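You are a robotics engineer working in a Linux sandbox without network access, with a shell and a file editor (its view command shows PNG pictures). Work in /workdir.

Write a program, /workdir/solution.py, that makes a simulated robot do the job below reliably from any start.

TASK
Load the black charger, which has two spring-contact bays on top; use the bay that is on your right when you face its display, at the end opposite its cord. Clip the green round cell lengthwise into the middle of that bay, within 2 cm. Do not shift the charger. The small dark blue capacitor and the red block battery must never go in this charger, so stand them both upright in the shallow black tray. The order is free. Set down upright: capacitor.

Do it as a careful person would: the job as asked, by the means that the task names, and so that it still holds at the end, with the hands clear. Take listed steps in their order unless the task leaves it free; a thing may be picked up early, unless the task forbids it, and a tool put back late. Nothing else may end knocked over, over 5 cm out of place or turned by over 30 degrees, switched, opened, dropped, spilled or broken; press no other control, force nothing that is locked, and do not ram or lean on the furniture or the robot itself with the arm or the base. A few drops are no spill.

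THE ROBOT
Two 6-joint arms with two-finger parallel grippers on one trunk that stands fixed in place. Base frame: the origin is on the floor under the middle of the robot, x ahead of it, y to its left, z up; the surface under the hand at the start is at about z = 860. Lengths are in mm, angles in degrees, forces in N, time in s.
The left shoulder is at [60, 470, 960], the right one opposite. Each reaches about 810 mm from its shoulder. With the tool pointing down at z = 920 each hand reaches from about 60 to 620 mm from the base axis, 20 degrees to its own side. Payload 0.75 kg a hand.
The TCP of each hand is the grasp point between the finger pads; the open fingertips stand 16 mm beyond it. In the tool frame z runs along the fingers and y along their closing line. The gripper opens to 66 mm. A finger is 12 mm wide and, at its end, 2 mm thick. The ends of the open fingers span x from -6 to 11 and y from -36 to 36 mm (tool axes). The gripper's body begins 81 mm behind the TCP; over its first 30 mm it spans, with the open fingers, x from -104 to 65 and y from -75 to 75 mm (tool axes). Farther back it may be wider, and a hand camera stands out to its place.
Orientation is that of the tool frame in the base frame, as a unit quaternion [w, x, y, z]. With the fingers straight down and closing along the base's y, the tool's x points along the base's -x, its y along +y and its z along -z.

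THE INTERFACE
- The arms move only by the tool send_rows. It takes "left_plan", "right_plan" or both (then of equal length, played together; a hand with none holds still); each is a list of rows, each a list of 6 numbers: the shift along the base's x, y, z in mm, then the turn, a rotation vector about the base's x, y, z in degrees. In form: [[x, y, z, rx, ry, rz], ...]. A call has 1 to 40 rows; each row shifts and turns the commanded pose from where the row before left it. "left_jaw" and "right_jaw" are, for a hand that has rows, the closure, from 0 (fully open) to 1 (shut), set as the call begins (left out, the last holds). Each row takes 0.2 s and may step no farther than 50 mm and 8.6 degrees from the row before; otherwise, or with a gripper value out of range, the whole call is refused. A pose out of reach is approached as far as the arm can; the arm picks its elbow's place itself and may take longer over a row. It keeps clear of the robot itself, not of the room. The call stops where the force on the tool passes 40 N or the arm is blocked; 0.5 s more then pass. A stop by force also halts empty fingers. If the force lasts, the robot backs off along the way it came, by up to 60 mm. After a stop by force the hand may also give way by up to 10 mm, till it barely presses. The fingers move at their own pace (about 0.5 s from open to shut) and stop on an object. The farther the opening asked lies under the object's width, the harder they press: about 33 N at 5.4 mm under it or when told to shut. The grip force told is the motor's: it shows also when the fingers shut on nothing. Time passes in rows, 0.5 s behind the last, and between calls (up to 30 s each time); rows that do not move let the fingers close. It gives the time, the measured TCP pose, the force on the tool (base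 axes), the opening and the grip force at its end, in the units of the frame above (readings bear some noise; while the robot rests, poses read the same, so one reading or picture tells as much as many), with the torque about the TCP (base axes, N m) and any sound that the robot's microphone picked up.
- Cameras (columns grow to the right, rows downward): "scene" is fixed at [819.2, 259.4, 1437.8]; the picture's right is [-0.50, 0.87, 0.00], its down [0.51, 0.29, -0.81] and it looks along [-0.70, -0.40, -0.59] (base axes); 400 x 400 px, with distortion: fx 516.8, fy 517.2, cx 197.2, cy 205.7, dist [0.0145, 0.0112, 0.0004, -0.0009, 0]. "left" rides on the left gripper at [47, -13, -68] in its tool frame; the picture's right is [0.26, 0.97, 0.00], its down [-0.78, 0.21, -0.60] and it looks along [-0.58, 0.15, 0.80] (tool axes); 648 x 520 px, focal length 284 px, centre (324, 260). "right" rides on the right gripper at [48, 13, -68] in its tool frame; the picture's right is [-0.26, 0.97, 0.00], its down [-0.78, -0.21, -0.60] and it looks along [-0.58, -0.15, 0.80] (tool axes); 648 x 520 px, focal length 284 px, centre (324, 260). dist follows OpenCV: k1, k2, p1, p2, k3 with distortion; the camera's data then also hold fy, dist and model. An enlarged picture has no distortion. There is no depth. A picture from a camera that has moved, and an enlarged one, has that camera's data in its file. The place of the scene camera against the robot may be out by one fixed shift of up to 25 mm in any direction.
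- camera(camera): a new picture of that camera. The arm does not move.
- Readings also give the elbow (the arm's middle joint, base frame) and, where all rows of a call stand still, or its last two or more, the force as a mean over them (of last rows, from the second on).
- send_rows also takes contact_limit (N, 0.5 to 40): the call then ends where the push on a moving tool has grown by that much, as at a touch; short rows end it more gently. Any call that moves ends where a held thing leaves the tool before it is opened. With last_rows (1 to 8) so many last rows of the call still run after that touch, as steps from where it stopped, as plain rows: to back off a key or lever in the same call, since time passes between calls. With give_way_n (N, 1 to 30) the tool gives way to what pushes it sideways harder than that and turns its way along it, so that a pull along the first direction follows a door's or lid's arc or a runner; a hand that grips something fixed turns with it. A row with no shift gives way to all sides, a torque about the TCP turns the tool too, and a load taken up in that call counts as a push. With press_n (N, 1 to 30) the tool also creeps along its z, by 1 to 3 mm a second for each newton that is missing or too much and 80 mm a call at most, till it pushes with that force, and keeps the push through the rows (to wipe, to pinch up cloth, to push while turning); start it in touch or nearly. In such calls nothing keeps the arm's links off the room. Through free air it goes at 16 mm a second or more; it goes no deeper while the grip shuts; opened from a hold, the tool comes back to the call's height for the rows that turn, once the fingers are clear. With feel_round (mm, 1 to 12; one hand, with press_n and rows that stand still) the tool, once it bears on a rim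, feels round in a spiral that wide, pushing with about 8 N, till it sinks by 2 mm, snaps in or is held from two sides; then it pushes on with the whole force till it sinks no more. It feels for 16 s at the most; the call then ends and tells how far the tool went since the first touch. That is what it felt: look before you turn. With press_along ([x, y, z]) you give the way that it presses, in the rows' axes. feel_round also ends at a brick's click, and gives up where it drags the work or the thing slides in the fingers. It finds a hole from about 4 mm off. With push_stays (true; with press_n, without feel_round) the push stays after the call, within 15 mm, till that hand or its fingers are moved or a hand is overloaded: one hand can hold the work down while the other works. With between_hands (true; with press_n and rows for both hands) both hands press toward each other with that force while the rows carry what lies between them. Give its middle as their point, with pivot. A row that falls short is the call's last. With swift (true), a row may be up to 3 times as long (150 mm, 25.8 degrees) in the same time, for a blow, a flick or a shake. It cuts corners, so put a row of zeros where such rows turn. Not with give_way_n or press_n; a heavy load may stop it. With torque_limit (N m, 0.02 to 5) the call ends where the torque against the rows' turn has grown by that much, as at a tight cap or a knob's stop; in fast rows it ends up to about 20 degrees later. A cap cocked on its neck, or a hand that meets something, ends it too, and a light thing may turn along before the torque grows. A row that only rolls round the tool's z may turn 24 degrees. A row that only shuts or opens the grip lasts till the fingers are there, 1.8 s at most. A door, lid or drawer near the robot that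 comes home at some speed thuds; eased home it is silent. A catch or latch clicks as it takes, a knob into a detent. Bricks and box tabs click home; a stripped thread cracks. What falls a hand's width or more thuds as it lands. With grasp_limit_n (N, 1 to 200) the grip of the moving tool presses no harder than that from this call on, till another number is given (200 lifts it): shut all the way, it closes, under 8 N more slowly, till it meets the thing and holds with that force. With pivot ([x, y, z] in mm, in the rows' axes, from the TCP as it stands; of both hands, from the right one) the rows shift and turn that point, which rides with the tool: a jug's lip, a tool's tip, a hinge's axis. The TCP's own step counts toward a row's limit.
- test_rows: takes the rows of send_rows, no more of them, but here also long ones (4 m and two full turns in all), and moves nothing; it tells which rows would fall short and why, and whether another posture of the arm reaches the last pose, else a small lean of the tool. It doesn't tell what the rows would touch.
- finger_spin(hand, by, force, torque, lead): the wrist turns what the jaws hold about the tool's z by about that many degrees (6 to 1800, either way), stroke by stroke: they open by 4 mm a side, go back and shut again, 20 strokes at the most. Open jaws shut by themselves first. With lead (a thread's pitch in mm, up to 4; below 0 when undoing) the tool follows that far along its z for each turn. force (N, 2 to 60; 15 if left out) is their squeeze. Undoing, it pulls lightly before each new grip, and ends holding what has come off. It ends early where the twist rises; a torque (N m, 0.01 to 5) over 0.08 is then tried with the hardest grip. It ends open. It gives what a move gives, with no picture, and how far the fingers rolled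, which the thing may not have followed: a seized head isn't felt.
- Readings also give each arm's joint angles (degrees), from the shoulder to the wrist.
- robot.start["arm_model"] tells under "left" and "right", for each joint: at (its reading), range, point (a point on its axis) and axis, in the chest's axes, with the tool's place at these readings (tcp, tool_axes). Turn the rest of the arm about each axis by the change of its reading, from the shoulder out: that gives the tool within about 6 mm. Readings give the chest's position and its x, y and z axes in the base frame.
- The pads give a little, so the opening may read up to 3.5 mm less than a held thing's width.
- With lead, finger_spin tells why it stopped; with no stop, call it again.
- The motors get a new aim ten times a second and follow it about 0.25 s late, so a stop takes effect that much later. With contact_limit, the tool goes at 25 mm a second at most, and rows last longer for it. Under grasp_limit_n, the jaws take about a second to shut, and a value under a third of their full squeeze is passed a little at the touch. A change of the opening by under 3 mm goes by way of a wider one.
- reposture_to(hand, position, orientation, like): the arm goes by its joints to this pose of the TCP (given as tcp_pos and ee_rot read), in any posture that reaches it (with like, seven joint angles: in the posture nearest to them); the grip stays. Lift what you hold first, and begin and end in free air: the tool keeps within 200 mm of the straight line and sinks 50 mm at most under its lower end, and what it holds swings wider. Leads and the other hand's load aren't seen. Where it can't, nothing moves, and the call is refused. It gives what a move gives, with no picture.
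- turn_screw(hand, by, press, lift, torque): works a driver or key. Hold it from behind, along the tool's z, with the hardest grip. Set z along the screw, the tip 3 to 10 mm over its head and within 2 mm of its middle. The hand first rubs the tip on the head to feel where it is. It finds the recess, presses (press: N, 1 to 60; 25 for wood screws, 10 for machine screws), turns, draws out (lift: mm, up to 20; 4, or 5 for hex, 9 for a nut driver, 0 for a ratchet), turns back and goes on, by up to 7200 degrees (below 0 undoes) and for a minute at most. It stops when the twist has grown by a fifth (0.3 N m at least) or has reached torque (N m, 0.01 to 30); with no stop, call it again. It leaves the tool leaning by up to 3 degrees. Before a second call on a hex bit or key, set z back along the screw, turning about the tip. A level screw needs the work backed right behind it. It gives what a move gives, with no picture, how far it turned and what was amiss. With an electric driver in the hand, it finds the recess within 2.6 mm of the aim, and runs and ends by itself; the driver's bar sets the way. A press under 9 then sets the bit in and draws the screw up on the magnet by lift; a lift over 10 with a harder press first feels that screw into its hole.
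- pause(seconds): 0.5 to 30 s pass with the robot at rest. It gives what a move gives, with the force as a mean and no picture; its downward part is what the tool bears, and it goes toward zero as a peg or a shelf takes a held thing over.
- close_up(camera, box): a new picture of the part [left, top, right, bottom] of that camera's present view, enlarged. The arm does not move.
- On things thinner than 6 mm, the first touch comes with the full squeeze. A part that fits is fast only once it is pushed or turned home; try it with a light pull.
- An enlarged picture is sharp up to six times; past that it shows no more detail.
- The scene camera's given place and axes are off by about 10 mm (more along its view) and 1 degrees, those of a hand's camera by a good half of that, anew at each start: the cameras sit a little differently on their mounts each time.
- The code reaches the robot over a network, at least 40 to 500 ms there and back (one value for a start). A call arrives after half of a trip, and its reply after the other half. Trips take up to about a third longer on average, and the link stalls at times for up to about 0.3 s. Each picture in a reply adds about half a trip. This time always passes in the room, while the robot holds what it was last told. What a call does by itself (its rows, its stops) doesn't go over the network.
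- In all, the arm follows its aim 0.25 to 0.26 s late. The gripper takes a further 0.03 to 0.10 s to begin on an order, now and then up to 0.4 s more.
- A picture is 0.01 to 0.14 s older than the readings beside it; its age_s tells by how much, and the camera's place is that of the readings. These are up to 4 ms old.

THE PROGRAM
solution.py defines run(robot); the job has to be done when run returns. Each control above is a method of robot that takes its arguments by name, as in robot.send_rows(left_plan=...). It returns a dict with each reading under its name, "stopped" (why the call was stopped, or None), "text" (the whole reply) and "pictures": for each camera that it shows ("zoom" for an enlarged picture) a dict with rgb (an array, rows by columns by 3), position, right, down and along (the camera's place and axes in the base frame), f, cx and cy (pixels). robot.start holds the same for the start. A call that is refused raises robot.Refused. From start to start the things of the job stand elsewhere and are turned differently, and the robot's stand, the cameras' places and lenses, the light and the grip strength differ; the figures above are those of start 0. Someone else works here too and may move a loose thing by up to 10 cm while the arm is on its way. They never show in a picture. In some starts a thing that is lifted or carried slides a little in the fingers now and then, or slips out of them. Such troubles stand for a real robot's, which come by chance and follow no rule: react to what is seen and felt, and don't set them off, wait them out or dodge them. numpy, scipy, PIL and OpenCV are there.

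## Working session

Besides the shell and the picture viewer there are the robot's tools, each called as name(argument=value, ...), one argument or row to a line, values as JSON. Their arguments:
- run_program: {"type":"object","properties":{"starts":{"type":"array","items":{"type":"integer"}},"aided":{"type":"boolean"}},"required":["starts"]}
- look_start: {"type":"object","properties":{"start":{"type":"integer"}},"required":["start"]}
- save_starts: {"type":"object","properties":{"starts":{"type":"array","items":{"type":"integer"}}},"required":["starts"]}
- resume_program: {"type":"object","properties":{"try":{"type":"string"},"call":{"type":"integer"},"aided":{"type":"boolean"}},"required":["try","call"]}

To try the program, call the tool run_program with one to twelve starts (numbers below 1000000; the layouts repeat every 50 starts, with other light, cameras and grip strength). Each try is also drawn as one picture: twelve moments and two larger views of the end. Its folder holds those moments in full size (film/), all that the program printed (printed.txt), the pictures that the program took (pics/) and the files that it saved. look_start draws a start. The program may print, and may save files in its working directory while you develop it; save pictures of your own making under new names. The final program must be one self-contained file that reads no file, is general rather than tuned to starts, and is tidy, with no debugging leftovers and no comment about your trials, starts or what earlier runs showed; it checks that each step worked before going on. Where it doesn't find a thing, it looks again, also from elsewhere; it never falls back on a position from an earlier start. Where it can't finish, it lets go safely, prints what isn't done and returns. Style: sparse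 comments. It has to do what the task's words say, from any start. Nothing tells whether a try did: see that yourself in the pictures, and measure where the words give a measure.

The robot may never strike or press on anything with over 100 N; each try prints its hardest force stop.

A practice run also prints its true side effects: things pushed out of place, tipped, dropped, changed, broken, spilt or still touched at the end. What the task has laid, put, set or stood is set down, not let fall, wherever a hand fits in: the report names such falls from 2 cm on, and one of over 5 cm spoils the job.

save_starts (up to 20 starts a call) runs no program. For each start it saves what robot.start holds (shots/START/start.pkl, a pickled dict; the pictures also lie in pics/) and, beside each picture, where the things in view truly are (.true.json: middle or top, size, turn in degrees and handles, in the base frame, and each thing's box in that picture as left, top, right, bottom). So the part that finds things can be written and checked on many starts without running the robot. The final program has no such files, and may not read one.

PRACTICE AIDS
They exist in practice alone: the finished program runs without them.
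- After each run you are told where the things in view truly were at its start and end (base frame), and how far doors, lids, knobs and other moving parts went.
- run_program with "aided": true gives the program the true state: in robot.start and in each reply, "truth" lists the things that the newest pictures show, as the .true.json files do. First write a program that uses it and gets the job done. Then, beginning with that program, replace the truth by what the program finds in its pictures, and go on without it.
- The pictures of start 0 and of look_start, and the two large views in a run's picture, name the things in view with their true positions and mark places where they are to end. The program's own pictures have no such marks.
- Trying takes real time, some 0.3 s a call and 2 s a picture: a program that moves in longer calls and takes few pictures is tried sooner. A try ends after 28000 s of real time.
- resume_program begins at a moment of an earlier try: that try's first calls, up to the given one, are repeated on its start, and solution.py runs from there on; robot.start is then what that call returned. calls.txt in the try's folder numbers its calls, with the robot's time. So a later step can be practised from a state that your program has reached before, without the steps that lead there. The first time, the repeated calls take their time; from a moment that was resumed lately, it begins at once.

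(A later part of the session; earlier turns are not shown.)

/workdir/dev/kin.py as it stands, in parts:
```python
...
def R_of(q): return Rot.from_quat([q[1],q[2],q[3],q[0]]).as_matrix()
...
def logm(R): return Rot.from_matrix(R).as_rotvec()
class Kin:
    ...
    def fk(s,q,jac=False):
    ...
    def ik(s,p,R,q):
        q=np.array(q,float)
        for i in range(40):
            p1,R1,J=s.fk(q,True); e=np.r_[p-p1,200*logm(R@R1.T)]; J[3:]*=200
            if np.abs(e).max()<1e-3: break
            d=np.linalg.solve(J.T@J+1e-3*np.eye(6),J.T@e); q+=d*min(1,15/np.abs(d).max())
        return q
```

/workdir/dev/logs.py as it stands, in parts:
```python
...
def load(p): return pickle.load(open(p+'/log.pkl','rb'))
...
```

```bash
cd /workdir; cat > dev/a11.py <<'E'
import sys,pickle,glob; sys.path.insert(0,'dev')
from kin import *
np.set_printoptions(precision=1,suppress=True,linewidth=170)
for f in sorted(glob.glob('runs/006_*/fr.pkl')):
    S,out=pickle.load(open(f,'rb'))
    print(f, Kin(S,'left').rng.tolist())
    for n,(h,i,q,qc,sg,F) in enumerate(out):
        if i==0 and abs(q-qc).max()>4: print(n,h,q,qc,F)
E
python3 dev/a11.py; cat dev/charger.py dev/a5.py dev/a4.py dev/logs.py dev/tile.py; head -5 runs/006_start2/calls.txt
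```

```text
runs/006_start2/fr.pkl [[-175.0, 175.0], [-104.0, 70.0], [2.0, 178.0], [-175.0, 175.0], [-105.0, 126.0], [-175.0, 175.0]]
2 left [  52.    22.8   66.2   -7.5   78.8 -175.3] [  53.6   24.7   63.6   -1.    74.9 -221.2] [9.4, -11.4, 6.0]
3 left [  50.    26.5   63.7  -10.8   81.8 -172.1] [  51.6   29.7   59.6   -5.    78.9 -217.2] [-14.0, 16.4, -7.0]
4 left [  43.6   12.6   82.7   -6.3   80.9 -175.2] [  15.8  -12.9  108.6   10.4   93.4 -244.7] [9.8, -8.5, 0.8]
5 left [  46.3    9.6   82.1  -16.3   77.9 -169.1] [  17.8  -17.9  104.6    6.4   89.4 -240.7] [6.3, -5.5, -2.0]
20 left [  48.9   14.3   75.9  -19.5   73.3 -173.7] [  54.3   38.2   45.3  -21.8   87.2 -307.8] [-12.4, 11.8, -5.1]
21 left [  50.4   12.8   77.   -22.4   76.2 -175.1] [  56.3   33.2   49.3  -25.8   91.2 -311.8] [13.5, -15.5, 4.2]
22 left [  -4.     9.7   80.1   16.5   85.6 -131. ] [   4.6   15.3   77.2   20.4   84.3 -264.6] [0.5, -0.6, -6.5]
23 left [  -1.9   11.6   84.7   10.9   88.5 -127.9] [   6.6   20.3   81.2   16.4   88.3 -260.6] [1.3, 0.1, 3.9]
24 left [   6.9   11.6   83.     9.6   99.3 -175. ] [ 32.9  18.4  74.3  -2.5 104.1   0.1] [-2.6, 1.4, -2.7]
25 left [   6.7   14.8   80.8   11.1  102.  -169.7] [ 30.9  23.4  70.3   1.5 108.1   4.1] [-16.7, 0.4, -5.5]
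26 left [  39.7    7.8   94.5   12.    81.2 -122. ] [ 56.4  37.8  51.8   8.6 108.4  48.8] [2.0, -1.3, 6.1]
27 left [  37.5    4.3   90.2    8.5   84.7 -117.8] [ 54.4  32.8  47.8   4.6 112.4  52.8] [0.2, -1.2, -9.6]
28 left [   4.7  -14.   121.7    5.2   33.7 -151.1] [ 37.3  -1.3 107.1 -29.9  60.2  54.7] [-10.2, 2.0, -4.4]
29 left [   2.7  -16.4  122.9   15.2   33.2 -168.8] [ 39.3  -6.3 111.1 -33.9  56.2  50.7] [14.2, -1.1, 3.4]
30 left [  39.5    7.    91.8   22.1   80.3 -102.2] [ 53.7  36.1  47.6  23.1 105.8  68.7] [12.2, -9.5, 1.8]
31 left [  37.3    9.8   90.4   18.8   81.4 -106.1] [ 51.7  41.1  43.6  19.1 109.8  64.7] [-12.8, 8.5, -5.5]
46 left [  34.9    1.9  104.    21.8   61.4 -123. ] [52.3 27.6 67.2 12.3 85.1 52.7] [3.4, -0.4, 6.7]
47 left [  31.3   -0.3   98.7   27.6   69.4 -127.5] [50.3 22.6 63.2 16.3 89.1 48.7] [0.4, -2.1, -7.9]
48 left [ 55.1   6.1  99.7  -3.7  51.  -48.2] [ 61.2  34.7  56.5   8.6  78.8 105.5] [0.9, -1.0, 6.4]
49 left [ 51.8   2.3  95.4   3.9  56.4 -56.6] [ 59.2  29.7  52.5  12.6  82.8 101.5] [-0.7, -2.0, -8.6]
50 left [  10.1    3.6   93.9   27.9   75.9 -174.4] [ 21.8   9.1  85.4   6.3  74.8 -44.1] [-0.8, 0.7, 5.3]
51 left [  12.2    1.7   89.4   31.5   81.5 -175.4] [ 23.8   4.1  81.4  10.3  78.8 -48.1] [2.3, -0.6, -8.3]
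52 left [ 25.6  -3.6 104.8  -7.5  52.4 -30. ] [21.2  9.4 84.1  7.5 71.8 71.6] [2.5, -0.4, -6.9]
53 left [ 27.2  -1.8 108.1  -0.8  55.7 -36.1] [23.2 14.4 88.1 11.5 75.8 67.6] [-2.0, 0.4, 2.2]
54 left [   8.1  -11.3  112.7   16.2   73.6 -169.4] [ 23.1  -4.1 105.9  -4.8  73.4 -35.9] [-0.1, 0.5, 5.7]
55 left [   4.9  -14.8  108.3   13.5   76.6 -166. ] [ 21.1  -9.1 101.9  -8.8  77.4 -31.9] [7.0, -2.4, -1.7]
56 left [ 31.6   3.3  95.7   9.8  73.3 -49.5] [29.2 19.3 74.  17.3 95.  60.5] [14.1, -8.8, 1.3]
57 left [ 30.3   6.5  94.4   4.2  68.5 -44.2] [27.2 24.3 70.  13.3 91.  64.5] [-12.7, 7.6, -3.3]
58 left [ 72.7   4.2 107.1 -43.4  83.4   8.4] [ 63.3  13.1  90.2 -27.5  89.  107.8] [-4.4, 13.2, -3.6]
59 left [ 75.6   2.2 108.1 -40.6  82.2  13.2] [ 65.3   8.1  94.2 -23.5  85.  111.8] [4.7, -14.9, 0.0]
88 right [  49.    22.8   59.6   10.6  121.8 -174.4] [  54.6    9.7   75.    -6.3  112.9 -210.5] [-0.3, 0.7, -6.7]
89 right [  50.7   24.7   62.8   13.4  125.1 -175.3] [  56.6   14.7   79.    -2.3  116.9 -214.5] [0.9, 0.2, 3.6]
90 right [  51.    25.4   62.4   12.6  125.3 -175.3] [ 41.6  24.5  74.1  13.6  52.5 -33.2] [-11.9, -15.0, -7.5]
91 right [  53.    22.5   68.    21.   125.4 -171.1] [ 43.6  19.5  78.1  17.6  56.5 -29.2] [13.9, 14.9, 3.3]
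106 right [  55.    21.2   70.2   24.1  125.4 -169.7] [ 61.2  11.5  76.9 -13.3  88.9 -40. ] [9.8, 15.8, 2.3]
107 right [  56.9   23.4   77.8   27.4  118.1 -169.7] [ 63.2  16.5  80.9  -9.3  84.9 -36. ] [1.7, 1.4, 6.0]
108 right [  32.7   22.5   87.8   49.1  107.1 -153.1] [ 44.5  33.9  53.6   5.9 104.1  -9.5] [-13.5, -7.9, -1.6]
109 right [  33.    18.6   88.9   47.6  103.6 -151.8] [ 46.5  28.9  57.6   1.9 100.1  -5.5] [16.2, 8.5, 0.3]
110 right [ 67.4 -19.1 132.5   5.8  24.4 -32.5] [54.2 27.1 69.7  8.4 94.9 88.8] [2.5, -0.2, 5.8]
111 right [ 64.1 -21.  131.3  23.2  17.6 -51.9] [52.2 22.1 65.7 12.4 90.9 84.8] [-0.8, 2.9, -6.2]
112 right [  13.1   18.6   92.2   45.8  103.2 -168.6] [ 29.6  23.5  71.    4.7  83.9 -13.4] [-4.3, -2.9, 2.4]
113 right [  10.6   13.3   92.2   51.8  105.1 -164.8] [27.6 18.5 67.   8.7 87.9 -9.4] [0.3, 2.2, -7.8]
114 right [  -6.1  -16.5  118.8   59.2   84.6 -169.6] [27.2 -4.9 94.9 -5.1 63.1 22.4] [1.9, -1.1, -6.8]
115 right [  -6.6  -12.6  124.1   54.4   85.  -169.2] [25.2  0.1 98.9 -1.1 67.1 18.4] [0.6, 1.8, 5.6]
116 right [  10.8    6.1   99.4   29.3  108.7 -175.2] [ 37.8   6.4  95.9 -19.9  83.4 -66.8] [-13.3, -2.6, -3.5]
117 right [   4.8    0.7  107.7   32.1  108.9 -174.7] [ 35.8   1.4  99.9 -15.9  87.4 -62.8] [14.6, 2.3, -0.6]
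118 right [ 62.3 -30.3 134.6 -55.8  67.8  62.1] [ 17.   -1.3 100.2  21.3  77.3  68.8] [-6.5, -7.3, -2.4]
119 right [ 72.3 -35.7 134.7 -51.9  72.1  61.1] [ 19.   -6.3 104.2  25.3  81.3  64.8] [4.7, 6.1, -1.7]
runs/006_start9/fr.pkl [[-175.0, 175.0], [-104.0, 70.0], [2.0, 178.0], [-175.0, 175.0], [-105.0, 126.0], [-175.0, 175.0]]
28 left [  20.    27.5   52.6    2.6  118.  -175. ] [  32.9   20.8   65.7  -26.    95.2 -236.6] [0.5, 0.9, -6.3]
29 left [  19.1   29.5   60.5    3.7  119.7 -175.1] [  30.9   25.8   69.7  -22.    99.2 -240.6] [0.7, -0.1, 3.3]
30 left [  18.6   34.1   55.     7.3  121.6 -171.6] [  46.1   25.2   68.2   27.4   83.7 -290.8] [-21.5, 6.7, -6.4]
31 left [  19.    31.1   61.7    3.4  119.7 -175.1] [  48.1   20.2   72.2   23.4   87.7 -294.8] [23.9, -8.0, 3.5]
46 left [  21.5   25.6   68.5    3.3  119.8 -173.7] [  22.9   17.3   77.2   17.4   98.2 -311.5] [20.6, -6.5, 2.0]
47 left [  20.6   27.1   65.5    0.4  117.9 -175.2] [  20.9   22.3   73.2   13.4   94.2 -315.5] [-17.3, 6.0, -3.2]
48 left [  40.8   28.7   61.9    6.6  125.1 -144.2] [  42.9   22.7   64.2    7.9  102.4 -284.3] [0.9, -2.0, -8.7]
49 left [  43.6   30.8   67.1    9.   120.1 -147.3] [  44.9   27.7   68.2   11.9   98.4 -288.3] [2.6, -1.3, 5.6]
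50 left [  38.2   36.9   39.1   12.2  124.9 -132.8] [  42.1   28.7   48.4    7.9   95.9 -272.9] [8.0, -5.0, -0.3]
51 left [  36.3   38.7   38.6   17.2  125.7 -129. ] [  40.1   33.7   44.4   11.9   99.9 -268.9] [-1.8, 0.7, 3.5]
52 left [  41.2   24.1   63.8   -2.1  104.4 -175.2] [ 23.8  16.4  81.8  31.5  80.2 -84.8] [16.7, -14.4, 5.5]
53 left [  42.9   21.8   63.1    1.8  104.8 -169. ] [ 25.8  11.4  85.8  35.5  76.2 -80.8] [5.7, -3.7, -4.0]
54 left [  50.4   34.    42.7   -2.   125.5 -139.3] [ 44.3  11.   75.5   8.4  81.4 -28.2] [-4.7, 6.9, -9.0]
55 left [  47.3   36.    49.7   -3.4  120.3 -136.9] [ 42.3  16.   79.5   4.4  77.4 -24.2] [1.5, -2.3, 5.3]
56 left [  46.    33.8   57.4   -7.3  125.5 -135.5] [ 38.6  11.9  78.9 -10.4 108.6 -21.2] [16.0, -16.9, 2.3]
57 left [  47.4   36.8   59.6  -11.6  123.2 -140.6] [ 40.6  16.9  82.9 -14.4 104.6 -25.2] [1.4, -0.2, 5.4]
58 left [ 15.8   2.   94.2  25.8  86.3 -51.4] [11.  -2.4 89.8 12.7 93.3 68.1] [16.3, -5.0, 3.6]
59 left [ 17.    4.4  90.9  22.5  89.5 -46.4] [13.   2.6 85.8  8.7 97.3 72.1] [-13.5, 4.9, -7.0]
114 right [ 37.5   4.6  81.5  -5.6 106.4 172.7] [ 38.7  15.   67.5  15.6 101.5 291.9] [11.5, 9.5, 3.9]
115 right [ 38.3   6.   79.6  -2.8 105.7 175.4] [ 40.7  20.   63.5  19.6  97.5 295.9] [-10.4, -8.9, -5.6]
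116 right [ 16.3 -12.6 112.6   5.5  93.7  -4.3] [ 45.3  11.9  89.2  -4.7 105.6 134.8] [1.5, -0.7, 4.3]
117 right [ 12.2 -15.8 108.7   7.5  89.4  -4.4] [ 43.3   6.9  85.2  -8.7 101.6 138.8] [2.3, 0.9, -5.1]
118 right [  21.    15.3   82.1   12.5  111.8 -109.5] [37.1 13.3 80.5 11.8 86.6 20. ] [13.2, 5.2, 1.4]
119 right [  24.2   17.5   80.8    6.8  112.9 -111.9] [39.1 18.3 76.5  7.8 90.6 16. ] [-14.4, -7.2, -5.1]
DIM=dict(tx=41.8,ty=47.72,tz=-0.3,bx=41.4,by=47.6,br=3.0,bz=-38,py=34.36,pl=3.09,pw=0.79,xi=8.7,xo=26.24,ez=-0.2,lx=42,ly=48,lz=-6)
def charger_body(D=DIM):
    return np.vstack([box_corners((-D['tx'], -D['ty'], D['tz']), (D['tx'], D['ty'], D['tz'])),box_corners((-D['lx'], -D['ly'], D['lz']), (D['lx'], D['ly'], D['lz'])), rounded_rectangle(D['bx'], D['by'], D['br'], D['bz'])])
def charger_outline(eye,D=DIM):
    return [s for s in outline(charger_body(D), eye, "grey", 4.0) if abs(s[1][2]) < 0.3]
def plus_edges(D=DIM):
    samples=[]
    for x in (-17.5, 17.5):
        mark = np.array([x, D['py'], 0])
        for k in range(4):
            arm, side = turn(Z * 90 * k)[:, :2].T
            for s in (-1, 1):
                samples += along(mark + arm * 1.1 + s * D['pw'] * side, mark + arm * 2.7 + s * D['pw'] * side, "light", mark + 2 * arm, 0.8, 0)
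            samples.append((mark + D['pl'] * arm, side, "light", mark))
    return samples
def charger_edges(eye,D=DIM):
    samples = charger_outline(eye,D)+plus_edges(D)
    for x, out in ((-D['xo'], -1), (-D['xi'], 1), (D['xi'], -1), (D['xo'], 1)):
        if (eye[0]-x)*out<-0.12*eye[2]:
            samples += along((x, -23, D['ez']), (x, 23, D['ez']), "light", np.array([x + 9 * out, 0, 0]), 4.0)
    return samples


def charger_candidates(view, level, count=4):
    """Poses in which two white marks of the right size and spacing lie on a grey box."""
    size = int(1.6 * view.scale(view.on_level(view.size / 2, level))) * 2 + 3
    light = view.channel("light")
    ground = cv2.morphologyEx(light, cv2.MORPH_OPEN, np.ones((size, size), np.uint8))
    white = (light - ground > 0.3) & (light > 1.45 * ground) & (light > 0.7) & (view.hidden == 0) & (np.abs(view.channel("red")) < 0.7)
    _, labels, stats, centres = cv2.connectedComponentsWithStats(np.uint8(white))
    grey = np.where(view.hidden, np.nan, view.mask("grey"))
    marks = []
    for (left, top, width, height, area), centre in zip(stats[1:], centres[1:] + 0.5):
        point = view.on_level(centre, level)
        scale = view.scale(point)
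        if 3.0 < max(width, height) / scale < 11 and 3 < area / scale ** 2 < 40:
            if np.nanmean(np.r_[0, view.sample(grey, view.project(point + ring(6, 0))[None])[0]]) > 0.75:
                marks.append(point)
    top = view.level_grid((-36, -42), (37, 43), 0, 12).reshape(-1, 3)
    hits = []
    for a, b in itertools.permutations(marks[:40], 2):
        gap = np.linalg.norm(b - a)
        if 28 < gap < 43:
            middle = view.pose.p + ((a + b) / 2 - view.pose.p) * 35 / gap
            pose = Pose(middle, turn(Z * heading(b - a))) @ Pose(-Y * DIM['py'])
            inside = view.sample(grey, view.project(pose(top))[None])
            if np.nanmean(np.r_[0, inside[0]]) > 0.8:
                body = view.fill(np.zeros_like(view.hidden), pose(charger_body()))
                rim = view.fill(np.zeros_like(view.hidden), pose(charger_body()), 8 * view.scale(middle)) > body
                hits.append((np.nanmean(grey[body > 0]) - np.nanmean(np.r_[1, grey[rim]]), pose))
    return [pose for _, pose in sorted(hits, key=lambda hit: -hit[0])[:count]]
import sys,time,json; sys.path.insert(0,'dev')
from logs import *
for f in('src/10_geom.py','src/20_view.py','dev/charger.py'): exec(open(f).read())
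np.set_printoptions(precision=2,suppress=True,linewidth=170)
from kin import R_of
g,cams=pickle.load(open('dev/fing.pkl','rb'))
def mount(s,h):
    k=1 if h=='left' else -1
    A=np.array([[0.256*k,0.967,0],[-0.776,0.206*k,-0.597],[-0.577,0.153*k,0.802]]).T
    return Pose([47.3+3,-12.6*k,-68.1],Rotation.from_matrix(A).as_matrix()).moved(cams[s,h][:3],cams[s,h][3:])
def finger(w,s):
    P=[(3+5+0.194*h,y,16-h) for h in(0,60) for y in(0.1*h,1.6+0.457*h)]+[(3-5-0.353*h,y,16-h) for h in(0,60) for y in(0.1*h,1.6+0.457*h)]
    return (np.array(P)+[0,w/2,0])*[1,s,1]
def draw(im,view,pose,samples,col=(0,0,255)):
    for u in view.project(pose([s[0] for s in samples])):
        cv2.circle(im,tuple(((u-.5)*16).astype(int)),24,col,-1,cv2.LINE_AA,4)
if __name__=='__main__':
  out=[];ims=[]
  for s in(0,5,6,19):
    L=load(f'runs/005_start{s}'); P=pics(L); S=L[0][2]
    C=np.array([t for t in S['truth'] if t['name']=='cell charger'][0]['centre'])+[0,0,19.5]
    for h in('left','right'):
        tc=table_colour(S['pictures'][h]['rgb'])
        for p in [p for p in P if p[0]==h][8:]:
            r=p[3]; tool=Pose(r[h+'_tcp_pos'],R_of(r[h+'_ee_rot'])); v=View(p[2],tool@mount(s,h),tc)
            for k in(1,-1): v.hide(tool(finger(r[h+'_grip_width'],k)),4)
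            fits=[]
            for c in charger_candidates(v,902,4):
                f=fit_edges(v,c,lambda e:charger_outline(e)+plus_edges()[::2],[12,12,12,5,5,5],[10,8,5]); f=fit_edges(v,f.pose,charger_edges,[10,10,10,4,4,4],[3,2,1,0.6,0.5]); fits.append(f)
            if not fits: print('none',s,h); continue
            f=max(fits,key=lambda f:f.count)
            true=Pose(C)@f.pose.inverse()@tool
            out.append(dict(s=s,h=h,tool=(tool.p,tool.R),true=(true.p,true.R),q=p[4][h],share=f.share,count=f.count,info=f.information,C=C,ch=(f.pose.p,f.pose.R),idx=[id(x) for x in P].index(id(p))))
            im=gam(p[2]['rgb']); draw(im,v,f.pose,charger_edges(f.pose.inverse()(v.pose.p))); cv2.putText(im,'%d %s %.2f %d'%(s,h,f.share,f.count),(5,30),0,1,(0,255,255),2); ims.append(im)
            if f.share<0.5 or abs(tool.step_to(true)).max()>25: print(s,h,'%.2f'%f.share,f.count,tool.p,tool.step_to(true))
  pickle.dump(out,open('dev/err.pkl','wb'))
  grid(ims[::10],4,'dev/t.png',0.75)
# joint fit of finger edges and camera mounts
import sys; sys.path.insert(0,'dev')
from logs import *
from kin import *
from scipy.optimize import least_squares
np.set_printoptions(precision=2,suppress=True,linewidth=170)
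def nominal(h):
    s=1 if h=='left' else -1
    A=np.array([[0.256*s,0.967,0],[-0.776,0.206*s,-0.597],[-0.577,0.153*s,0.802]]).T
    return np.array([47.3,-12.6*s,-68.1]),Rot.from_matrix(A).as_matrix()
D=[]
for s in(0,5,6,19):
    P=pics(load(f'runs/005_start{s}'))
    for h in('left','right'):
        Q=[p for p in P if p[0]==h][:6]
        for p in Q: D.append((s,h,p[2],p[3][h+'_grip_width']))
keys=sorted({(d[0],d[1]) for d in D})
def edges(g,w):
    # g: tip thickness, ridge dx/dz dy/dz, far edge dx/dz dy/dz, half width, gap offset
    out=[]
    for s in(1,-1):
        f=lambda v:np.array([v[0],s*(v[1]+w/2+g[6]),v[2]])
        A=f([g[5],0,16]);B=f([-g[5],0,16]);Ao=f([g[5],g[0],16])
        out+=[(A,B,0.15,0.85),(Ao,f([g[5]+g[1]*35,g[0]+g[2]*35,-19]),0.03,1),(B,f([-g[5]+g[3]*35,g[4]*35,-19]),0.05,1),(A,Ao,0.4,0.6)]
    return out
def proj(P,cam,h,pic):
    p,A=nominal(h); A=expm(np.radians(cam[3:]))@A; v=(P-p-cam[:3])@A
    return v[...,:2]/v[...,2:]*pic['f']+[pic['cx'],pic['cy']]
g=np.array([1.5,0.2,0.3,-0.2,0,6,0.]); cams={k:np.zeros(6) for k in keys}
tan={}
for i,d in enumerate(D):
    im=cv2.GaussianBlur(d[2]['rgb'].astype(np.float32),(0,0),0.7); tan[i]=(im[...,0]+im[...,1])/2-0.5*im[...,2]
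# seed the mount from tips found in the plain pictures
for k in keys:
    obs=[]
    for i,d in enumerate(D):
        if (d[0],d[1])==k and d[2]['f']<300: obs.append((i,d))
    best=None
    for dx in np.arange(-12,13,1.):
      for dy in np.arange(-12,13,1.):
        for dz in np.arange(-12,13,2.):
            c=np.array([dx,dy,dz,0,0,0]); sc=0
            for i,d in obs[:2]:
                E=edges(g,d[3]); P=np.array([E[0][0]*.8+E[0][1]*.2,E[0][0]*.2+E[0][1]*.8,E[1][0]*.9+E[1][1]*.1,E[4][0]*.8+E[4][1]*.2,E[4][0]*.2+E[4][1]*.8,E[5][0]*.9+E[5][1]*.1])
                u=proj(P,c,d[1],d[2]); n=np.array([[-1,0],[-1,0],[0,-1],[1,0],[1,0],[0,-1]])*3
                a=(u+n).astype(int);b=(u-n).astype(int)
                sc+=np.clip(tan[i][a[:,1],a[:,0]]-tan[i][b[:,1],b[:,0]],-30,50).sum()
            if best is None or sc>best[0]: best=(sc,c)
    cams[k]=best[1].astype(float); print(k,best)
for span in(8,6,4,3,2,1.5):
    M=[]
    for i,d in enumerate(D):
        E=edges(g,d[3]); z=d[2]['f']/284.5
        for j,(a,b,t0,t1) in enumerate(E):
            if j%4==3 and (span>3 or z<2): continue
            t=np.linspace(t0,t1,2 if j%4==3 else 12); P=a+t[:,None]*(b-a)
            c=cams[d[0],d[1]]; u=proj(P,c,d[1],d[2]); dv=proj(b,c,d[1],d[2])-proj(a,c,d[1],d[2]); n=np.array([dv[1],-dv[0]])/np.linalg.norm(dv)
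            mid=proj(np.mean([E[j//4*4+1][1],E[j//4*4+2][1],E[j//4*4][0]],0),c,d[1],d[2])
            if n@(u[0]-mid)<0: n=-n
            k=np.arange(-span*z*2,span*z*2+.01,0.25) if span>4 else np.arange(-span*z,span*z+.01,0.25)
            xy=(u[:,None]+k[None,:,None]*n-0.5).astype(np.float32)
            v=cv2.remap(tan[i],xy[...,0],xy[...,1],cv2.INTER_LINEAR,borderValue=np.nan); gr=v[:,6:]-v[:,:-6]; kk=k[3:-3]
            for m in range(len(t)):
                if np.isnan(gr[m]).any() or gr[m].max()<18: continue
                w=np.clip(gr[m]-0.6*gr[m].max(),0,None); M.append((i,j,t[m],u[m]+n*(w@kk/w.sum()),n))
    I=np.array([m[0] for m in M]);Jx=np.array([m[1] for m in M]);T=np.array([m[2] for m in M]);U=np.array([m[3] for m in M]);N=np.array([m[4] for m in M])
    def res(x):
        g=x[:7]; r=np.zeros(len(M))
        for i,d in enumerate(D):
            E=np.array([[e[0],e[1]] for e in edges(g,d[3])]); m=I==i; c=x[7+6*keys.index((d[0],d[1])):][:6]
            P=E[Jx[m],0]+T[m,None]*(E[Jx[m],1]-E[Jx[m],0]); r[m]=((proj(P,c,d[1],d[2])-U[m])*N[m]).sum(1)
        return np.r_[r,(x[7:].reshape(-1,6)/[8,8,8,.6,.6,.6]).ravel(),g[4]*20]
    x=np.r_[g,np.concatenate([cams[k] for k in keys])]
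    o=least_squares(res,x,loss='soft_l1',f_scale=0.5,max_nfev=12); g=o.x[:7]
    for n,k in enumerate(keys): cams[k]=o.x[7+6*n:13+6*n]
    print(span,len(M),np.median(np.abs(o.fun)),g.round(3).tolist())
for k in keys: print(k,cams[k])
pickle.dump((g,cams),open('dev/fing.pkl','wb'))
ims=[]
for i in (12*2,12*2+2,12*2+4,12*3+6,12*3+9,12*3+11):
    d=D[i]; im=gam(d[2]['rgb'])
    for a,b,_,_ in edges(g,d[3]):
        u=proj(np.array([a,b]),cams[d[0],d[1]],d[1],d[2])-.5; cv2.line(im,tuple((u[0]*16).astype(int)),tuple((u[1]*16).astype(int)),(0,0,255),1,cv2.LINE_AA,4)
    ims.append(im)
grid(ims,3,'dev/t.png')
import pickle,numpy as np,cv2
def load(p): return pickle.load(open(p+'/log.pkl','rb'))
def pics(L):
    last=L[0][2]; out=[]
    for n,k,r,x in L:
        if 'left_tcp_pos' in r: last=r; lx=x
        if n in('camera','close_up'):
            for c,p in r['pictures'].items(): out.append((k['camera'],n,p,last,lx))
    return out
def gam(im,g=0.6): return np.ascontiguousarray((255*(im[:,:,::-1]/255.)**g).astype(np.uint8))
def grid(ims,nc,path,sc=1):
    ims=[cv2.resize(i,(int(648*sc),int(520*sc)),interpolation=cv2.INTER_AREA) for i in ims]
    while len(ims)%nc: ims.append(ims[0]*0)
    cv2.imwrite(path,np.vstack([np.hstack(ims[i:i+nc]) for i in range(0,len(ims),nc)]))
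import sys,cv2,numpy as np,os
out=sys.argv[1]; nc=int(sys.argv[2]); sc=float(sys.argv[3]); g=float(sys.argv[4]); ims=[]
for p in sys.argv[5:]:
    im=cv2.imread(p); im=(255*(im/255.)**g).astype(np.uint8)
    c=np.zeros((520,648,3),np.uint8); s=min(520/im.shape[0],648/im.shape[1]); im=cv2.resize(im,None,fx=s,fy=s)[:520,:648]; c[:im.shape[0],:im.shape[1]]=im
    c=cv2.resize(c,None,fx=sc,fy=sc,interpolation=cv2.INTER_AREA)
    cv2.putText(c,os.path.basename(p)[:-4],(5,16),0,0.5,(0,255,255),1); ims.append(c)
while len(ims)%nc: ims.append(ims[0]*0)
cv2.imwrite(out,np.vstack([np.hstack(ims[i:i+nc]) for i in range(0,len(ims),nc)]))
1 3.0 s send_rows
2 6.7 s send_rows
3 7.9 s send_rows
4 9.3 s send_rows
5 13.7 s send_rows
```

```bash
cd /workdir; cat > dev/a10.py <<'E'
import sys,pickle,glob; sys.path.insert(0,'dev')
from kin import *
np.set_printoptions(precision=2,suppress=True,linewidth=170)
rows=[]
def load_terms(K,q):
    p,R,J=K.fk(q,True); J=J*180/np.pi; w=p-R[:,2]*200
    f=lambda c:-(J[:3]+np.cross(J[3:].T,c-p).T)[2]/100
    return f(w),f(w+R[:,2]*100)-f(w),f(w-R[:,0]*100)-f(w)
for f in sorted(glob.glob('runs/006_*/fr.pkl')):
    S,out=pickle.load(open(f,'rb'))
    for h,i,q,qc,sg,F in out:
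        K=Kin(S,h)
        if i==0 and abs(q-qc).max()<4: rows.append((f+h,q,q-qc,sg,load_terms(K,q),np.linalg.norm(F)))
    for h in('left','right'):
        a=np.array([(o[2]-o[3])*o[4] for o in out if o[0]==h and o[1]>0][:14]); print(f,h); print(a.T)
for key in sorted({r[0] for r in rows})+['all']:
  R=[r for r in rows if key in(r[0],'all')]; q=np.array([r[1] for r in R]); e=np.array([r[2] for r in R]); sg=np.array([r[3] for r in R]); T=np.array([r[4] for r in R])
  print(key,len(R))
  for j in range(6):
    g=T[:,:,j]; A=np.c_[np.ones(len(e)),g,sg[:,j],sg[:,j]*abs(g[:,0]+g[:,1])]
    if j==1: A=np.c_[A,np.sin(np.radians(q[:,1]+11.3))]
    c=np.linalg.solve(A.T@A+1e-3*np.eye(A.shape[1]),A.T@e[:,j]); print('  ',j,c,'rms %.2f'%(A@c-e[:,j]).std())
E
python3 dev/a10.py
```

```text
runs/006_start2/fr.pkl left
[[ 28.56  28.61  28.55  28.62  28.78  28.59  28.68  28.56  28.46  28.67  28.75  28.68  28.62  28.59]
 [-27.58 -27.68 -27.78 -27.8  -27.89 -27.95 -28.04 -28.08 -28.16 -28.23 -28.24 -28.34 -28.42 -28.56]
 [ 22.55  22.57  22.51  22.39  22.45  22.4   22.39  22.44  22.39  22.36  22.18  22.3   22.22  22.3 ]
 [ 22.75  23.    23.05  23.41  23.73  23.63  23.71  23.79  23.76  24.08  24.53  24.46  24.7   24.61]
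 [ 11.42  11.26  11.28  11.35  11.2   11.3   11.11  11.09  11.01  11.31  11.26  11.06  11.05  10.8 ]
 [ 71.62  71.66  71.85  71.99  72.13  71.96  71.89  71.88  71.89  72.17  72.39  72.16  72.64  72.56]]
runs/006_start2/fr.pkl right
[[-0.93 -0.93 -0.82 -0.91 -0.87 -0.84 -0.93 -0.87 -0.89 -0.88 -0.98 -1.06 -1.08 -1.06]
 [-1.15 -1.09 -0.95 -1.04 -0.85 -0.98 -1.05 -0.9  -1.05 -1.04 -1.16 -1.09 -1.17 -1.07]
 [-0.26 -0.06 -0.17 -0.17 -0.41 -0.21 -0.19 -0.17  0.03  0.02 -0.02 -0.11  0.03 -0.01]
 [-0.99 -0.98 -0.87 -0.9  -0.94 -0.98 -1.04 -0.98 -1.06 -1.1  -1.2  -1.29 -1.22 -1.1 ]
 [ 0.09 -0.07  0.06 -0.    0.27  0.07  0.08  0.17  0.09  0.31  0.16  0.24  0.07  0.07]
 [-1.16 -1.12 -0.98 -1.05 -1.13 -0.96 -1.06 -0.86 -0.86 -0.85 -1.06 -1.28 -1.36 -1.07]]
runs/006_start9/fr.pkl left
[[-0.66 -0.71 -0.82 -0.88 -0.64 -0.71 -0.72 -0.75 -0.77 -0.89 -0.99 -1.   -0.94 -0.97]
 [ 0.29  0.22  0.34  0.28  0.49  0.4   0.26  0.36  0.26  0.19  0.1   0.09  0.2   0.19]
 [-2.14 -1.96 -1.94 -2.   -2.08 -2.1  -1.85 -1.93 -1.75 -1.61 -1.49 -1.57 -1.69 -1.63]
 [ 0.69  0.78  0.87  0.87  0.77  0.79  0.74  0.79  0.78  0.77  0.87  0.76  0.79  0.9 ]
 [ 2.49  2.43  2.37  2.26  2.51  2.35  2.34  2.22  2.13  2.09  2.13  2.42  2.38  2.13]
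 [-0.45 -0.36 -0.42 -0.57 -0.32 -0.25 -0.21 -0.26 -0.31 -0.37 -0.4  -0.45 -0.24 -0.32]]
runs/006_start9/fr.pkl right
[[-0.5  -0.56 -0.58 -0.44 -0.54 -0.53 -0.52 -0.52 -0.48 -0.37 -0.5  -0.52 -0.57 -0.47]
 [-2.32 -2.26 -2.39 -2.46 -2.52 -2.59 -2.66 -2.64 -2.4  -2.22 -2.29 -2.37 -2.47 -2.28]
 [-0.91 -0.83 -1.01 -1.12 -1.4  -1.45 -1.58 -1.48 -1.12 -0.84 -0.94 -1.05 -1.2  -1.04]
 [ 0.79  0.92  0.82  0.73  1.05  0.95  0.86  0.76  0.78  0.58  1.17  1.08  0.98  0.89]
 [ 0.86  0.89  0.84  0.81  1.54  1.43  1.4   1.34  1.15  0.97  0.93  0.87  0.83  0.77]
 [-0.58 -0.48 -0.51 -0.37 -0.52 -0.5  -0.5  -0.5  -0.44 -0.32 -0.42 -0.37 -0.43 -0.33]]
runs/006_start2/fr.pklleft 2
   0 [-0.4   0.    0.    0.   -0.12  0.  ] rms 0.00
   1 [ 0.06  0.27  0.    0.03 -0.06 -0.28  0.03] rms 0.00
   2 [-0.13 -0.4   0.01 -0.05 -0.01 -0.02] rms 0.00
   3 [ 0.56  0.    0.05 -0.51 -0.04 -0.02] rms 0.00
   4 [ 2.04  0.   -0.07  0.82 -0.44  0.07] rms 0.00
   5 [-0.69  0.    0.    0.01 -0.25  0.  ] rms 0.00
runs/006_start2/fr.pklright 14
   0 [-0.6   0.    0.    0.   -0.13  0.  ] rms 0.16
   1 [-3.    1.67 -0.73 -2.15 -0.63 -0.12 -4.1 ] rms 0.37
   2 [13.15 -4.74  0.7   1.35 -0.98  0.15] rms 0.62
   3 [ 1.17  0.03 -0.17 -0.09 -0.19  0.51] rms 0.32
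   4 [ 1.84  0.6  -1.15 -1.4  -0.69  1.51] rms 0.70
   5 [-1.04 -0.14  0.03  3.9  -0.04  0.02] rms 0.39
runs/006_start9/fr.pklleft 14
   0 [-0.53  0.    0.    0.   -0.14  0.  ] rms 0.31
   1 [ 5.25 -1.11  0.39 -1.17 -0.62 -0.12  2.21] rms 0.24
   2 [-5.69  1.2   0.1   1.6  -0.06 -0.1 ] rms 0.72
   3 [ 0.91  0.43  2.44 -0.98  0.05 -0.71] rms 0.57
   4 [ 2.52  1.64  1.28 -1.73 -0.38  1.47] rms 0.96
   5 [-0.5   0.08  0.    3.54 -0.32 -0.04] rms 0.64
runs/006_start9/fr.pklright 26
   0 [ 0.04  0.    0.    0.   -0.2   0.  ] rms 0.45
   1 [-0.45  0.24  0.24 -0.17 -0.49 -0.15  0.36] rms 0.28
   2 [ 4.33 -1.55 -0.15  0.23 -0.46  0.01] rms 0.53
   3 [ 0.37 -4.63  0.75 -1.18 -0.17  0.37] rms 0.44
   4 [ 0.72 -4.19 -0.05 -0.31 -0.22 -0.54] rms 0.50
   5 [-0.14  1.53 -0.01  1.48 -0.15 -0.08] rms 0.67
all 56
   0 [-0.28  0.    0.    0.   -0.16  0.  ] rms 0.46
   1 [-5.71  2.15 -0.21 -0.29 -0.59 -0.13 -6.11] rms 0.48
   2 [17.76 -6.16  0.37  0.37  0.   -0.14] rms 0.85
   3 [ 0.61 -2.43  1.17 -1.11 -0.08 -0.07] rms 0.59
   4 [ 1.13  0.8  -0.42 -0.36 -0.41  0.56] rms 0.93
   5 [-0.46  0.83  0.12  2.09 -0.17 -0.05] rms 0.69
```

```bash
cd /workdir; cat > dev/a11.py <<'E'
import sys,pickle,glob; sys.path.insert(0,'dev')
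from kin import *
np.set_printoptions(precision=1,suppress=True,linewidth=170)
for f,hh,N in(('runs/006_start9/fr.pkl','left',28),('runs/006_start9/fr.pkl','right',114),('runs/006_start2/fr.pkl','right',88)):
    S,out=pickle.load(open(f,'rb')); K=Kin(S,hh); print(f,hh)
    R=[o for o in out[:N] if o[0]==hh and o[1]==0]
    for a,b in zip(R[::2],R[1::2]):
        ea,eb=a[2]-a[3],b[2]-b[3]; q=(a[2]+b[2])/2; c=(ea+eb)/2; w=(ea-eb)/2*b[4]
        p0,R0=K.fk(q-c); p1,R1=K.fk(q)
        print(q.round(0),'c',c.round(2).tolist(),'w',w.round(2).tolist(),'cart',p1-p0,np.degrees(logm(R1@R0.T)))
E
python3 dev/a11.py
```

```text
runs/006_start9/fr.pkl left
[47.  5. 82. 11. 96.  3.] c [-0.63, 0.67, -0.98, 0.94, 1.2, -0.24] w [0.19, 0.99, 0.27, 0.14, 0.01, 0.32] cart [1.1 0.2 1.3] [-0.   1.3  0.1]
[33. 22. 67. -6. 88. 71.] c [-0.03, 0.6, -0.12, -0.29, -0.15, -0.21] w [0.06, 1.15, 0.28, 0.28, 0.31, 0.17] cart [ 2.   0.2 -4.2] [ 0.4  0.1 -0.2]
[ 14.  -8.  97.  11.  95. -78.] c [-0.49, 1.51, -2.3, 0.86, 3.08, -0.22] w [0.16, 1.15, -0.09, 0.13, 0.43, 0.1] cart [ 0.2 -0.3  4.6] [-0.3  2.3 -0.3]
[28. 16. 79. -3. 90. 22.] c [-0.28, 0.27, -0.19, 0.77, 0.39, -0.51] w [0.2, 1.24, 0.63, 0.18, 0.43, 0.35] cart [-0.7 -0.3 -1.1] [-0.5  0.8 -0.1]
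[ 21.  -3.  95.  -5.  79. -40.] c [-1.01, 0.7, -1.44, 1.65, 1.95, -1.54] w [0.13, 1.02, 0.24, -0.19, 0.06, 0.33] cart [-0.2  1.3  2.1] [-0.8  1.8 -0.2]
[ 61.  18.  81.  11.  54. -35.] c [-0.81, 0.9, -0.83, 1.98, 2.0, -1.69] w [0.18, 1.24, 0.64, 0.07, -0.05, 0.36] cart [ 0.5  2.1 -5.1] [ 1.   1.9 -0.7]
[   2.    3.   94.   30.   90. -104.] c [-0.44, 2.12, -2.78, 0.04, 3.2, 0.64] w [0.08, 1.14, 0.66, 0.46, 0.43, 0.48] cart [3.2 2.3 1.8] [-0.1  2.4 -0.6]
runs/006_start9/fr.pkl right
[ 42.  15.  83. -21.  95. -36.] c [-0.45, 0.73, -0.59, 1.02, 0.89, -0.98] w [0.15, 1.14, 0.68, 0.15, 0.5, 0.22] cart [-0.8 -0.3 -2.9] [-0.   1.8 -0. ]
[62. 30. 57. -1. 99. 82.] c [0.27, 0.42, 0.71, -0.66, -0.47, 0.09] w [0.18, 1.29, 0.62, 0.22, 0.45, 0.01] cart [-0.1 -0.2 -7.1] [-0.9 -0.3  0.1]
[ 53.  31.  58.   9.  92. 138.] c [0.43, 1.39, -0.98, -1.12, 1.26, 0.51] w [0.17, 1.22, 0.46, 0.2, 0.42, 0.01] cart [-0.2 -0.4 -7.7] [-2.1  0.2  0.1]
[ 63.  18.  70.   5.  73. -22.] c [-0.3, 1.11, -0.59, 0.93, 1.01, -0.69] w [0.23, 1.14, 0.52, 0.13, 0.41, 0.28] cart [-0.3  0.6 -7.1] [-1.   1.3  0.5]
[ 21.  10.  89.  13.  77. -18.] c [-0.67, 0.53, 0.04, 0.92, 0.7, -0.71] w [0.2, 1.07, 0.23, 0.14, 0.28, 0.17] cart [-0.8 -2.3 -3.7] [0.4 1.3 0. ]
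[39. 11. 82.  5. 79. 84.] c [0.24, 0.41, -0.05, -0.65, 0.43, 0.46] w [0.09, 1.23, 0.05, -0.01, 0.46, 0.07] cart [-0.5 -0.8 -3.3] [-1.   0.3 -0.1]
[ 33.  -2.  95.  -7.  87. -43.] c [-0.55, 0.49, -0.65, 0.95, 1.07, -0.95] w [0.23, 0.91, 0.35, 0.14, 0.28, 0.24] cart [-0.6 -0.6 -0. ] [0.2 1.4 0.2]
[ 61.   4.  98. -13.  48.  30.] c [-0.34, 0.21, 0.31, 0.91, 0.22, -1.1] w [0.23, 1.08, 0.66, 0.09, 0.55, -0.01] cart [-0.4 -2.  -4.8] [-0.7  0.7  0.3]
[11. 17. 72.  4. 91. 49.] c [-0.02, 0.25, 0.62, -0.13, -0.2, -0.06] w [0.21, 1.2, 0.14, 0.16, 0.06, 0.25] cart [-0.9 -0.8 -5.3] [-0.3  0.6  0. ]
[47. 23. 56.  3. 95. 55.] c [0.17, 1.09, -0.67, -0.25, 0.55, 0.11] w [0.16, 1.13, 0.59, 0.3, 0.12, -0.02] cart [ 0.9  1.8 -5.8] [-0.9  0.5  0. ]
[ 40.   4.  92. -10. 106. 143.] c [0.67, 0.54, -0.34, -0.59, 1.04, 0.12] w [0.25, 1.04, 0.27, 0.02, 0.29, 0.15] cart [-1.9  0.8  0. ] [-1.3  0.5  0.4]
[ 18.   2.  96.  17.  64. 115.] c [0.46, 0.65, -0.35, -1.4, 0.88, 1.24] w [0.18, 1.12, 0.13, 0.13, 0.23, 0.14] cart [-1.1 -0.7 -4.9] [-1.3  1.1 -0.2]
[ 38.  -1.  89.  -6.  95. 137.] c [0.63, 0.65, -0.59, -0.72, 1.2, 0.35] w [0.3, 0.96, 0.62, 0.22, 0.02, 0.3] cart [-1.4  0.6 -0.5] [-1.3  0.5  0.1]
runs/006_start2/fr.pkl right
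[ 47.   1. 100.  -1.  47.   2.] c [-0.74, 0.29, 0.15, 1.85, 0.52, -1.89] w [0.19, 1.21, 0.16, 0.21, 0.14, -0.01] cart [-0.3 -2.3 -4.5] [-0.2  1.3  0.5]
[ 59.  16.  71.  11.  83. -36.] c [-0.59, 1.21, -0.69, 1.14, 1.4, -0.62] w [0.22, 0.97, 0.52, 0.26, 0.48, 0.05] cart [ 0.6 -0.7 -6.1] [-1.   1.8  0.3]
[ 28.  -5. 101.  -3.  82.   5.] c [-0.81, -0.19, 0.08, 1.06, 0.55, -1.19] w [0.06, 0.98, 0.32, -0.03, 0.46, 0.05] cart [-1.8 -2.3  0.4] [0.6 0.9 0.2]
[ 58.  25.  60.   6. 107. -40.] c [-0.55, 1.18, -0.28, 1.22, 0.88, -0.09] w [0.13, 1.32, 0.74, 0.13, 0.0, 0.13] cart [-0.  -0.5 -6.7] [-0.8  2.  -0.3]
[ 46.   7.  96. -18.  52.  40.] c [-0.32, -0.22, 1.36, 0.73, -1.0, -0.79] w [0.18, 1.08, 0.3, 0.03, 0.16, 0.04] cart [-2.1 -2.3 -6.4] [0.  0.6 0.5]
[34. 18. 76.  2. 82. -5.] c [-0.65, -0.01, 1.16, 1.21, -0.1, -0.64] w [0.1, 1.21, 0.53, 0.26, 0.29, 0.1] cart [-2.7 -3.1 -6.2] [ 0.4  1.5 -0.1]
[ 50.  19.  74.  28.  71. -50.] c [-0.57, 0.7, 0.31, 1.18, 1.33, -0.64] w [0.04, 1.34, 0.8, -0.07, 0.56, -0.12] cart [-1.5 -3.2 -7.7] [-0.8  2.   0.5]
```

```bash
cd /workdir; cat > dev/a12.py <<'E'
import sys,pickle,glob; sys.path.insert(0,'dev')
from kin import *
from scipy.optimize import least_squares
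np.set_printoptions(precision=2,suppress=True,linewidth=170)
def load_terms(K,q):
    p,R,J=K.fk(q,True); J=J*180/np.pi; w=p-R[:,2]*200
    f=lambda c:-(J[:3]+np.cross(J[3:].T,c-p).T)[2]/100
    return f(w),f(w+R[:,2]*100)-f(w),f(w-R[:,0]*100)-f(w)
D=[];Ss=[]
for n,(f,hh,N) in enumerate((('runs/006_start9/fr.pkl','left',28),('runs/006_start9/fr.pkl','right',114),('runs/006_start2/fr.pkl','right',88))):
    S,out=pickle.load(open(f,'rb')); K=Kin(S,hh); Ss.append((S,hh,K))
    R=[o for o in out[:N] if o[0]==hh and o[1]==0]
    for a,b in zip(R[::2],R[1::2]):
        ea,eb=a[2]-a[3],b[2]-b[3]; q=(a[2]+b[2])/2; c=(ea+eb)/2; w=(ea-eb)/2*b[4]
        p,Rm,J=K.fk(q,True); T=np.eye(6); T[3:,3:]=Rm*np.pi/180
        D.append((n,q,c,w,np.linalg.solve(J,T),np.array(load_terms(K,q)),eb,b[4],ea))
# c = Jinv*off[n] + sag
rows=[];y=[]
names=[]
def feats(d):
    g=d[5]; F=np.zeros((6,11))
    F[1,0]=g[0,1];F[1,1]=g[1,1];F[1,2]=np.sin(np.radians(d[1][1]))
    F[2,3]=g[0,2];F[2,4]=g[1,2]
    F[3,5]=g[1,3];F[3,6]=g[2,3]
    F[4,7]=g[1,4];F[4,8]=g[2,4]
    F[5,9]=g[2,5]; F[5,10]=g[1,5]
    return F
A=[]
for d in D:
    O=np.zeros((6,18)); O[:,6*d[0]:6*d[0]+6]=d[4]; A.append(np.c_[O,feats(d)]); y.append(d[2])
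A=np.vstack(A);y=np.concatenate(y)
x=np.linalg.solve(A.T@A+1e-4*np.eye(A.shape[1]),A.T@y); print(x[:18].reshape(3,6),x[18:]); print((A@x-y).reshape(-1,6).std(0))
for n,(S,h,K) in enumerate(Ss):
    q=K.ik(np.array(S[h+'_tcp_pos']),R_of(S[h+'_ee_rot']),np.array(S[h+'_joint angles'])[[0,1,3,4,5,6]])
    p,Rm,J=K.fk(q,True); T=np.eye(6); T[3:,3:]=Rm*np.pi/180
    print(q,'offset in joints',np.linalg.solve(J,T)@x[6*n:6*n+6],'sag',feats((0,q,0,0,0,np.array(load_terms(K,q))))@x[18:])
W=np.array([d[3] for d in D]); print(W.mean(0),W.std(0)); g=np.array([d[5][0] for d in D]); print(np.polyfit(g[:,1],W[:,1],1),g[:,1].min(),g[:,1].max(),g[:,2].min(),g[:,2].max())
W2=np.array([(A[6*i:6*i+6]@x-d[6])*d[7] for i,d in enumerate(D)]); print(W2.mean(0),W2.std(0))
W2=np.array([-(A[6*i:6*i+6]@x-d[8])*d[7] for i,d in enumerate(D)]); print(W2.mean(0),W2.std(0))
E
python3 dev/a12.py
```

```text
[[ 1.27  0.52 10.55  1.16 -0.9  -0.01]
 [-0.44 -0.17  7.01 -0.73 -0.64 -0.11]
 [-1.46 -1.36  7.04 -1.12 -0.87 -0.07]] [ 0.24  0.35  0.48  0.16 -0.27  0.75  0.06  0.72  0.    0.04 -0.02]
[0.12 0.2  0.3  0.1  0.22 0.1 ]
[60.98 20.73 61.65  0.06 98.3  60.82] offset in joints [-0.07 -0.84 -0.75 -0.23  0.14 -0.1 ] sag [ 0.    1.28  0.47  0.05 -0.01 -0.  ]
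[39.37  2.26 87.22 -0.01 91.05 39.33] offset in joints [-0.06 -0.72 -0.45  0.16  0.21 -0.17] sag [ 0.    0.92  0.47  0.04 -0.   -0.  ]
[59.74  9.22 72.86 -0.05 98.55 59.68] offset in joints [ 0.17 -1.23  0.3  -0.18 -0.48  0.07] sag [ 0.    1.05  0.47  0.05 -0.01 -0.  ]
[0.17 1.13 0.42 0.14 0.29 0.15] [0.06 0.11 0.23 0.13 0.18 0.14]
[0.14 0.56] 3.1628555921358408 5.048089121737491 2.9208920526218907 2.999778880693013
[0.18 1.16 0.5  0.16 0.31 0.13] [0.13 0.24 0.4  0.19 0.3  0.18]
[0.15 1.1  0.34 0.12 0.27 0.18] [0.13 0.21 0.33 0.13 0.28 0.16]
```

```bash
cd /workdir; ls runs/003_start0/pics | head -40; ls shots/0 shots/0/pics; python3 - <<'E'
import json
t=json.load(open('shots/0/pics/000_scene.true.json'))
t=t if isinstance(t,list) else t.get('things',t)
for x in t: print(x)
E
python3 dev/tile.py dev/t.png 3 0.8 0.7 shots/{1,7,12}/pics/000_right.png shots/{1,7,12}/pics/000_left.png
```

```text
000_left.json
000_left.png
000_right.json
000_right.png
000_scene.json
000_scene.png
005_left.json
005_left.png
006_zoom.json
006_zoom.png
012_zoom.json
012_zoom.png
019_zoom.json
019_zoom.png
023_zoom.json
023_zoom.png
024_zoom.json
024_zoom.png
shots/0:
pics
start.pkl

shots/0/pics:
000_left.json
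000_left.png
000_left.true.json
000_right.json
000_right.png
000_right.true.json
000_scene.json
000_scene.png
000_scene.true.json
{'name': 'rechargeable cell', 'centre': [368.0, -72.0, 867.0], 'size': [14.0, 50.0, 14.0], 'yaw': 0.0, 'tilt': 0, 'foot_top_z': [860.0, 874.0], 'box': [138, 297, 171, 318]}
{'name': 'right charger bay', 'top': [448.0, 50.0, 896.0], 'size': [17.0, 53.0], 'yaw': 0.0}
{'name': 'capacitor', 'centre': [279.0, 98.0, 875.0], 'size': [15.0, 15.0, 31.0], 'yaw': 64.0, 'tilt': 0, 'foot_top_z': [860.0, 891.0], 'box': [276, 300, 289, 320]}
{'name': 'antistatic tray', 'top': [380.0, -200.0, 863.0], 'size': [142.0, 102.0], 'yaw': 0.0}
{'name': 'block battery', 'centre': [362.0, 200.0, 884.0], 'size': [26.0, 18.0, 48.0], 'yaw': 26.0, 'tilt': 0, 'foot_top_z': [860.0, 908.0], 'box': [323, 357, 345, 396]}
{'name': 'antistatic tray', 'centre': [380.0, -200.0, 871.0], 'size': [150.0, 110.0, 22.0], 'yaw': 0.0, 'tilt': 0, 'foot_top_z': [860.0, 882.0], 'box': [23, 239, 137, 327]}
{'name': 'left contact spring', 'centre': [413.0, 25.0, 903.0], 'moves': 'slides', 'axis': [0.0, -1.0, 0.0], 'now': -0.0, 'shut_open': [0.0, 3.0]}
{'name': 'cell charger', 'centre': [430.0, 50.0, 883.0], 'size': [84.0, 96.0, 46.0], 'yaw': 0.0, 'tilt': 0, 'foot_top_z': [860.0, 906.0], 'box': [157, 319, 253, 413]}
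{'name': 'right contact spring', 'centre': [448.0, 25.0, 903.0], 'moves': 'slides', 'axis': [0.0, -1.0, 0.0], 'now': -0.0, 'shut_open': [0.0, 3.0], 'box': [180, 351, 185, 361]}
{'name': 'cell charger cord', 'centre': [451.0, 202.0, 878.0], 'corners': [[486.0, 254.0, 877.0], [440.0, 271.0, 894.0], [430.0, 101.0, 874.0], [430.0, 101.0, 874.0]], 'top_z': 901.0, 'box': [238, 385, 292, 413]}
{'name': 'antistatic brush', 'centre': [490.0, 220.0, 868.0], 'size': [110.0, 12.0, 17.0], 'yaw': 0.0, 'tilt': 0, 'foot_top_z': [860.0, 877.0]}
{'name': 'cell charger plug', 'centre': [440.0, 300.0, 881.0], 'size': [36.0, 40.0, 43.0], 'yaw': 0.0, 'tilt': 2, 'foot_top_z': [859.0, 904.0]}
{'name': 'supply lead plug', 'centre': [538.0, 0.0, 863.0], 'size': [12.0, 7.0, 38.0], 'yaw': -90.0, 'tilt': 90, 'foot_top_z': [860.0, 867.0], 'box': [126, 408, 137, 413]}
{'name': 'cleaning cloth', 'centre': [318.0, 368.0, 861.0], 'corners': [[400.0, 295.0, 861.0], [389.0, 452.0, 861.0], [232.0, 443.0, 861.0], [243.0, 286.0, 861.0]], 'top_z': 863.0, 'box': [400, 396, 405, 413]}
{'name': 'four-port controller board', 'centre': [576.0, -324.0, 882.0], 'size': [103.0, 65.0, 37.0], 'yaw': -90.0, 'tilt': 0, 'foot_top_z': [864.0, 901.0]}
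{'name': 'blue audio board', 'centre': [535.0, 282.0, 865.0], 'size': [65.0, 32.0, 10.0], 'yaw': -98.0, 'tilt': 0, 'foot_top_z': [860.0, 870.0]}
```

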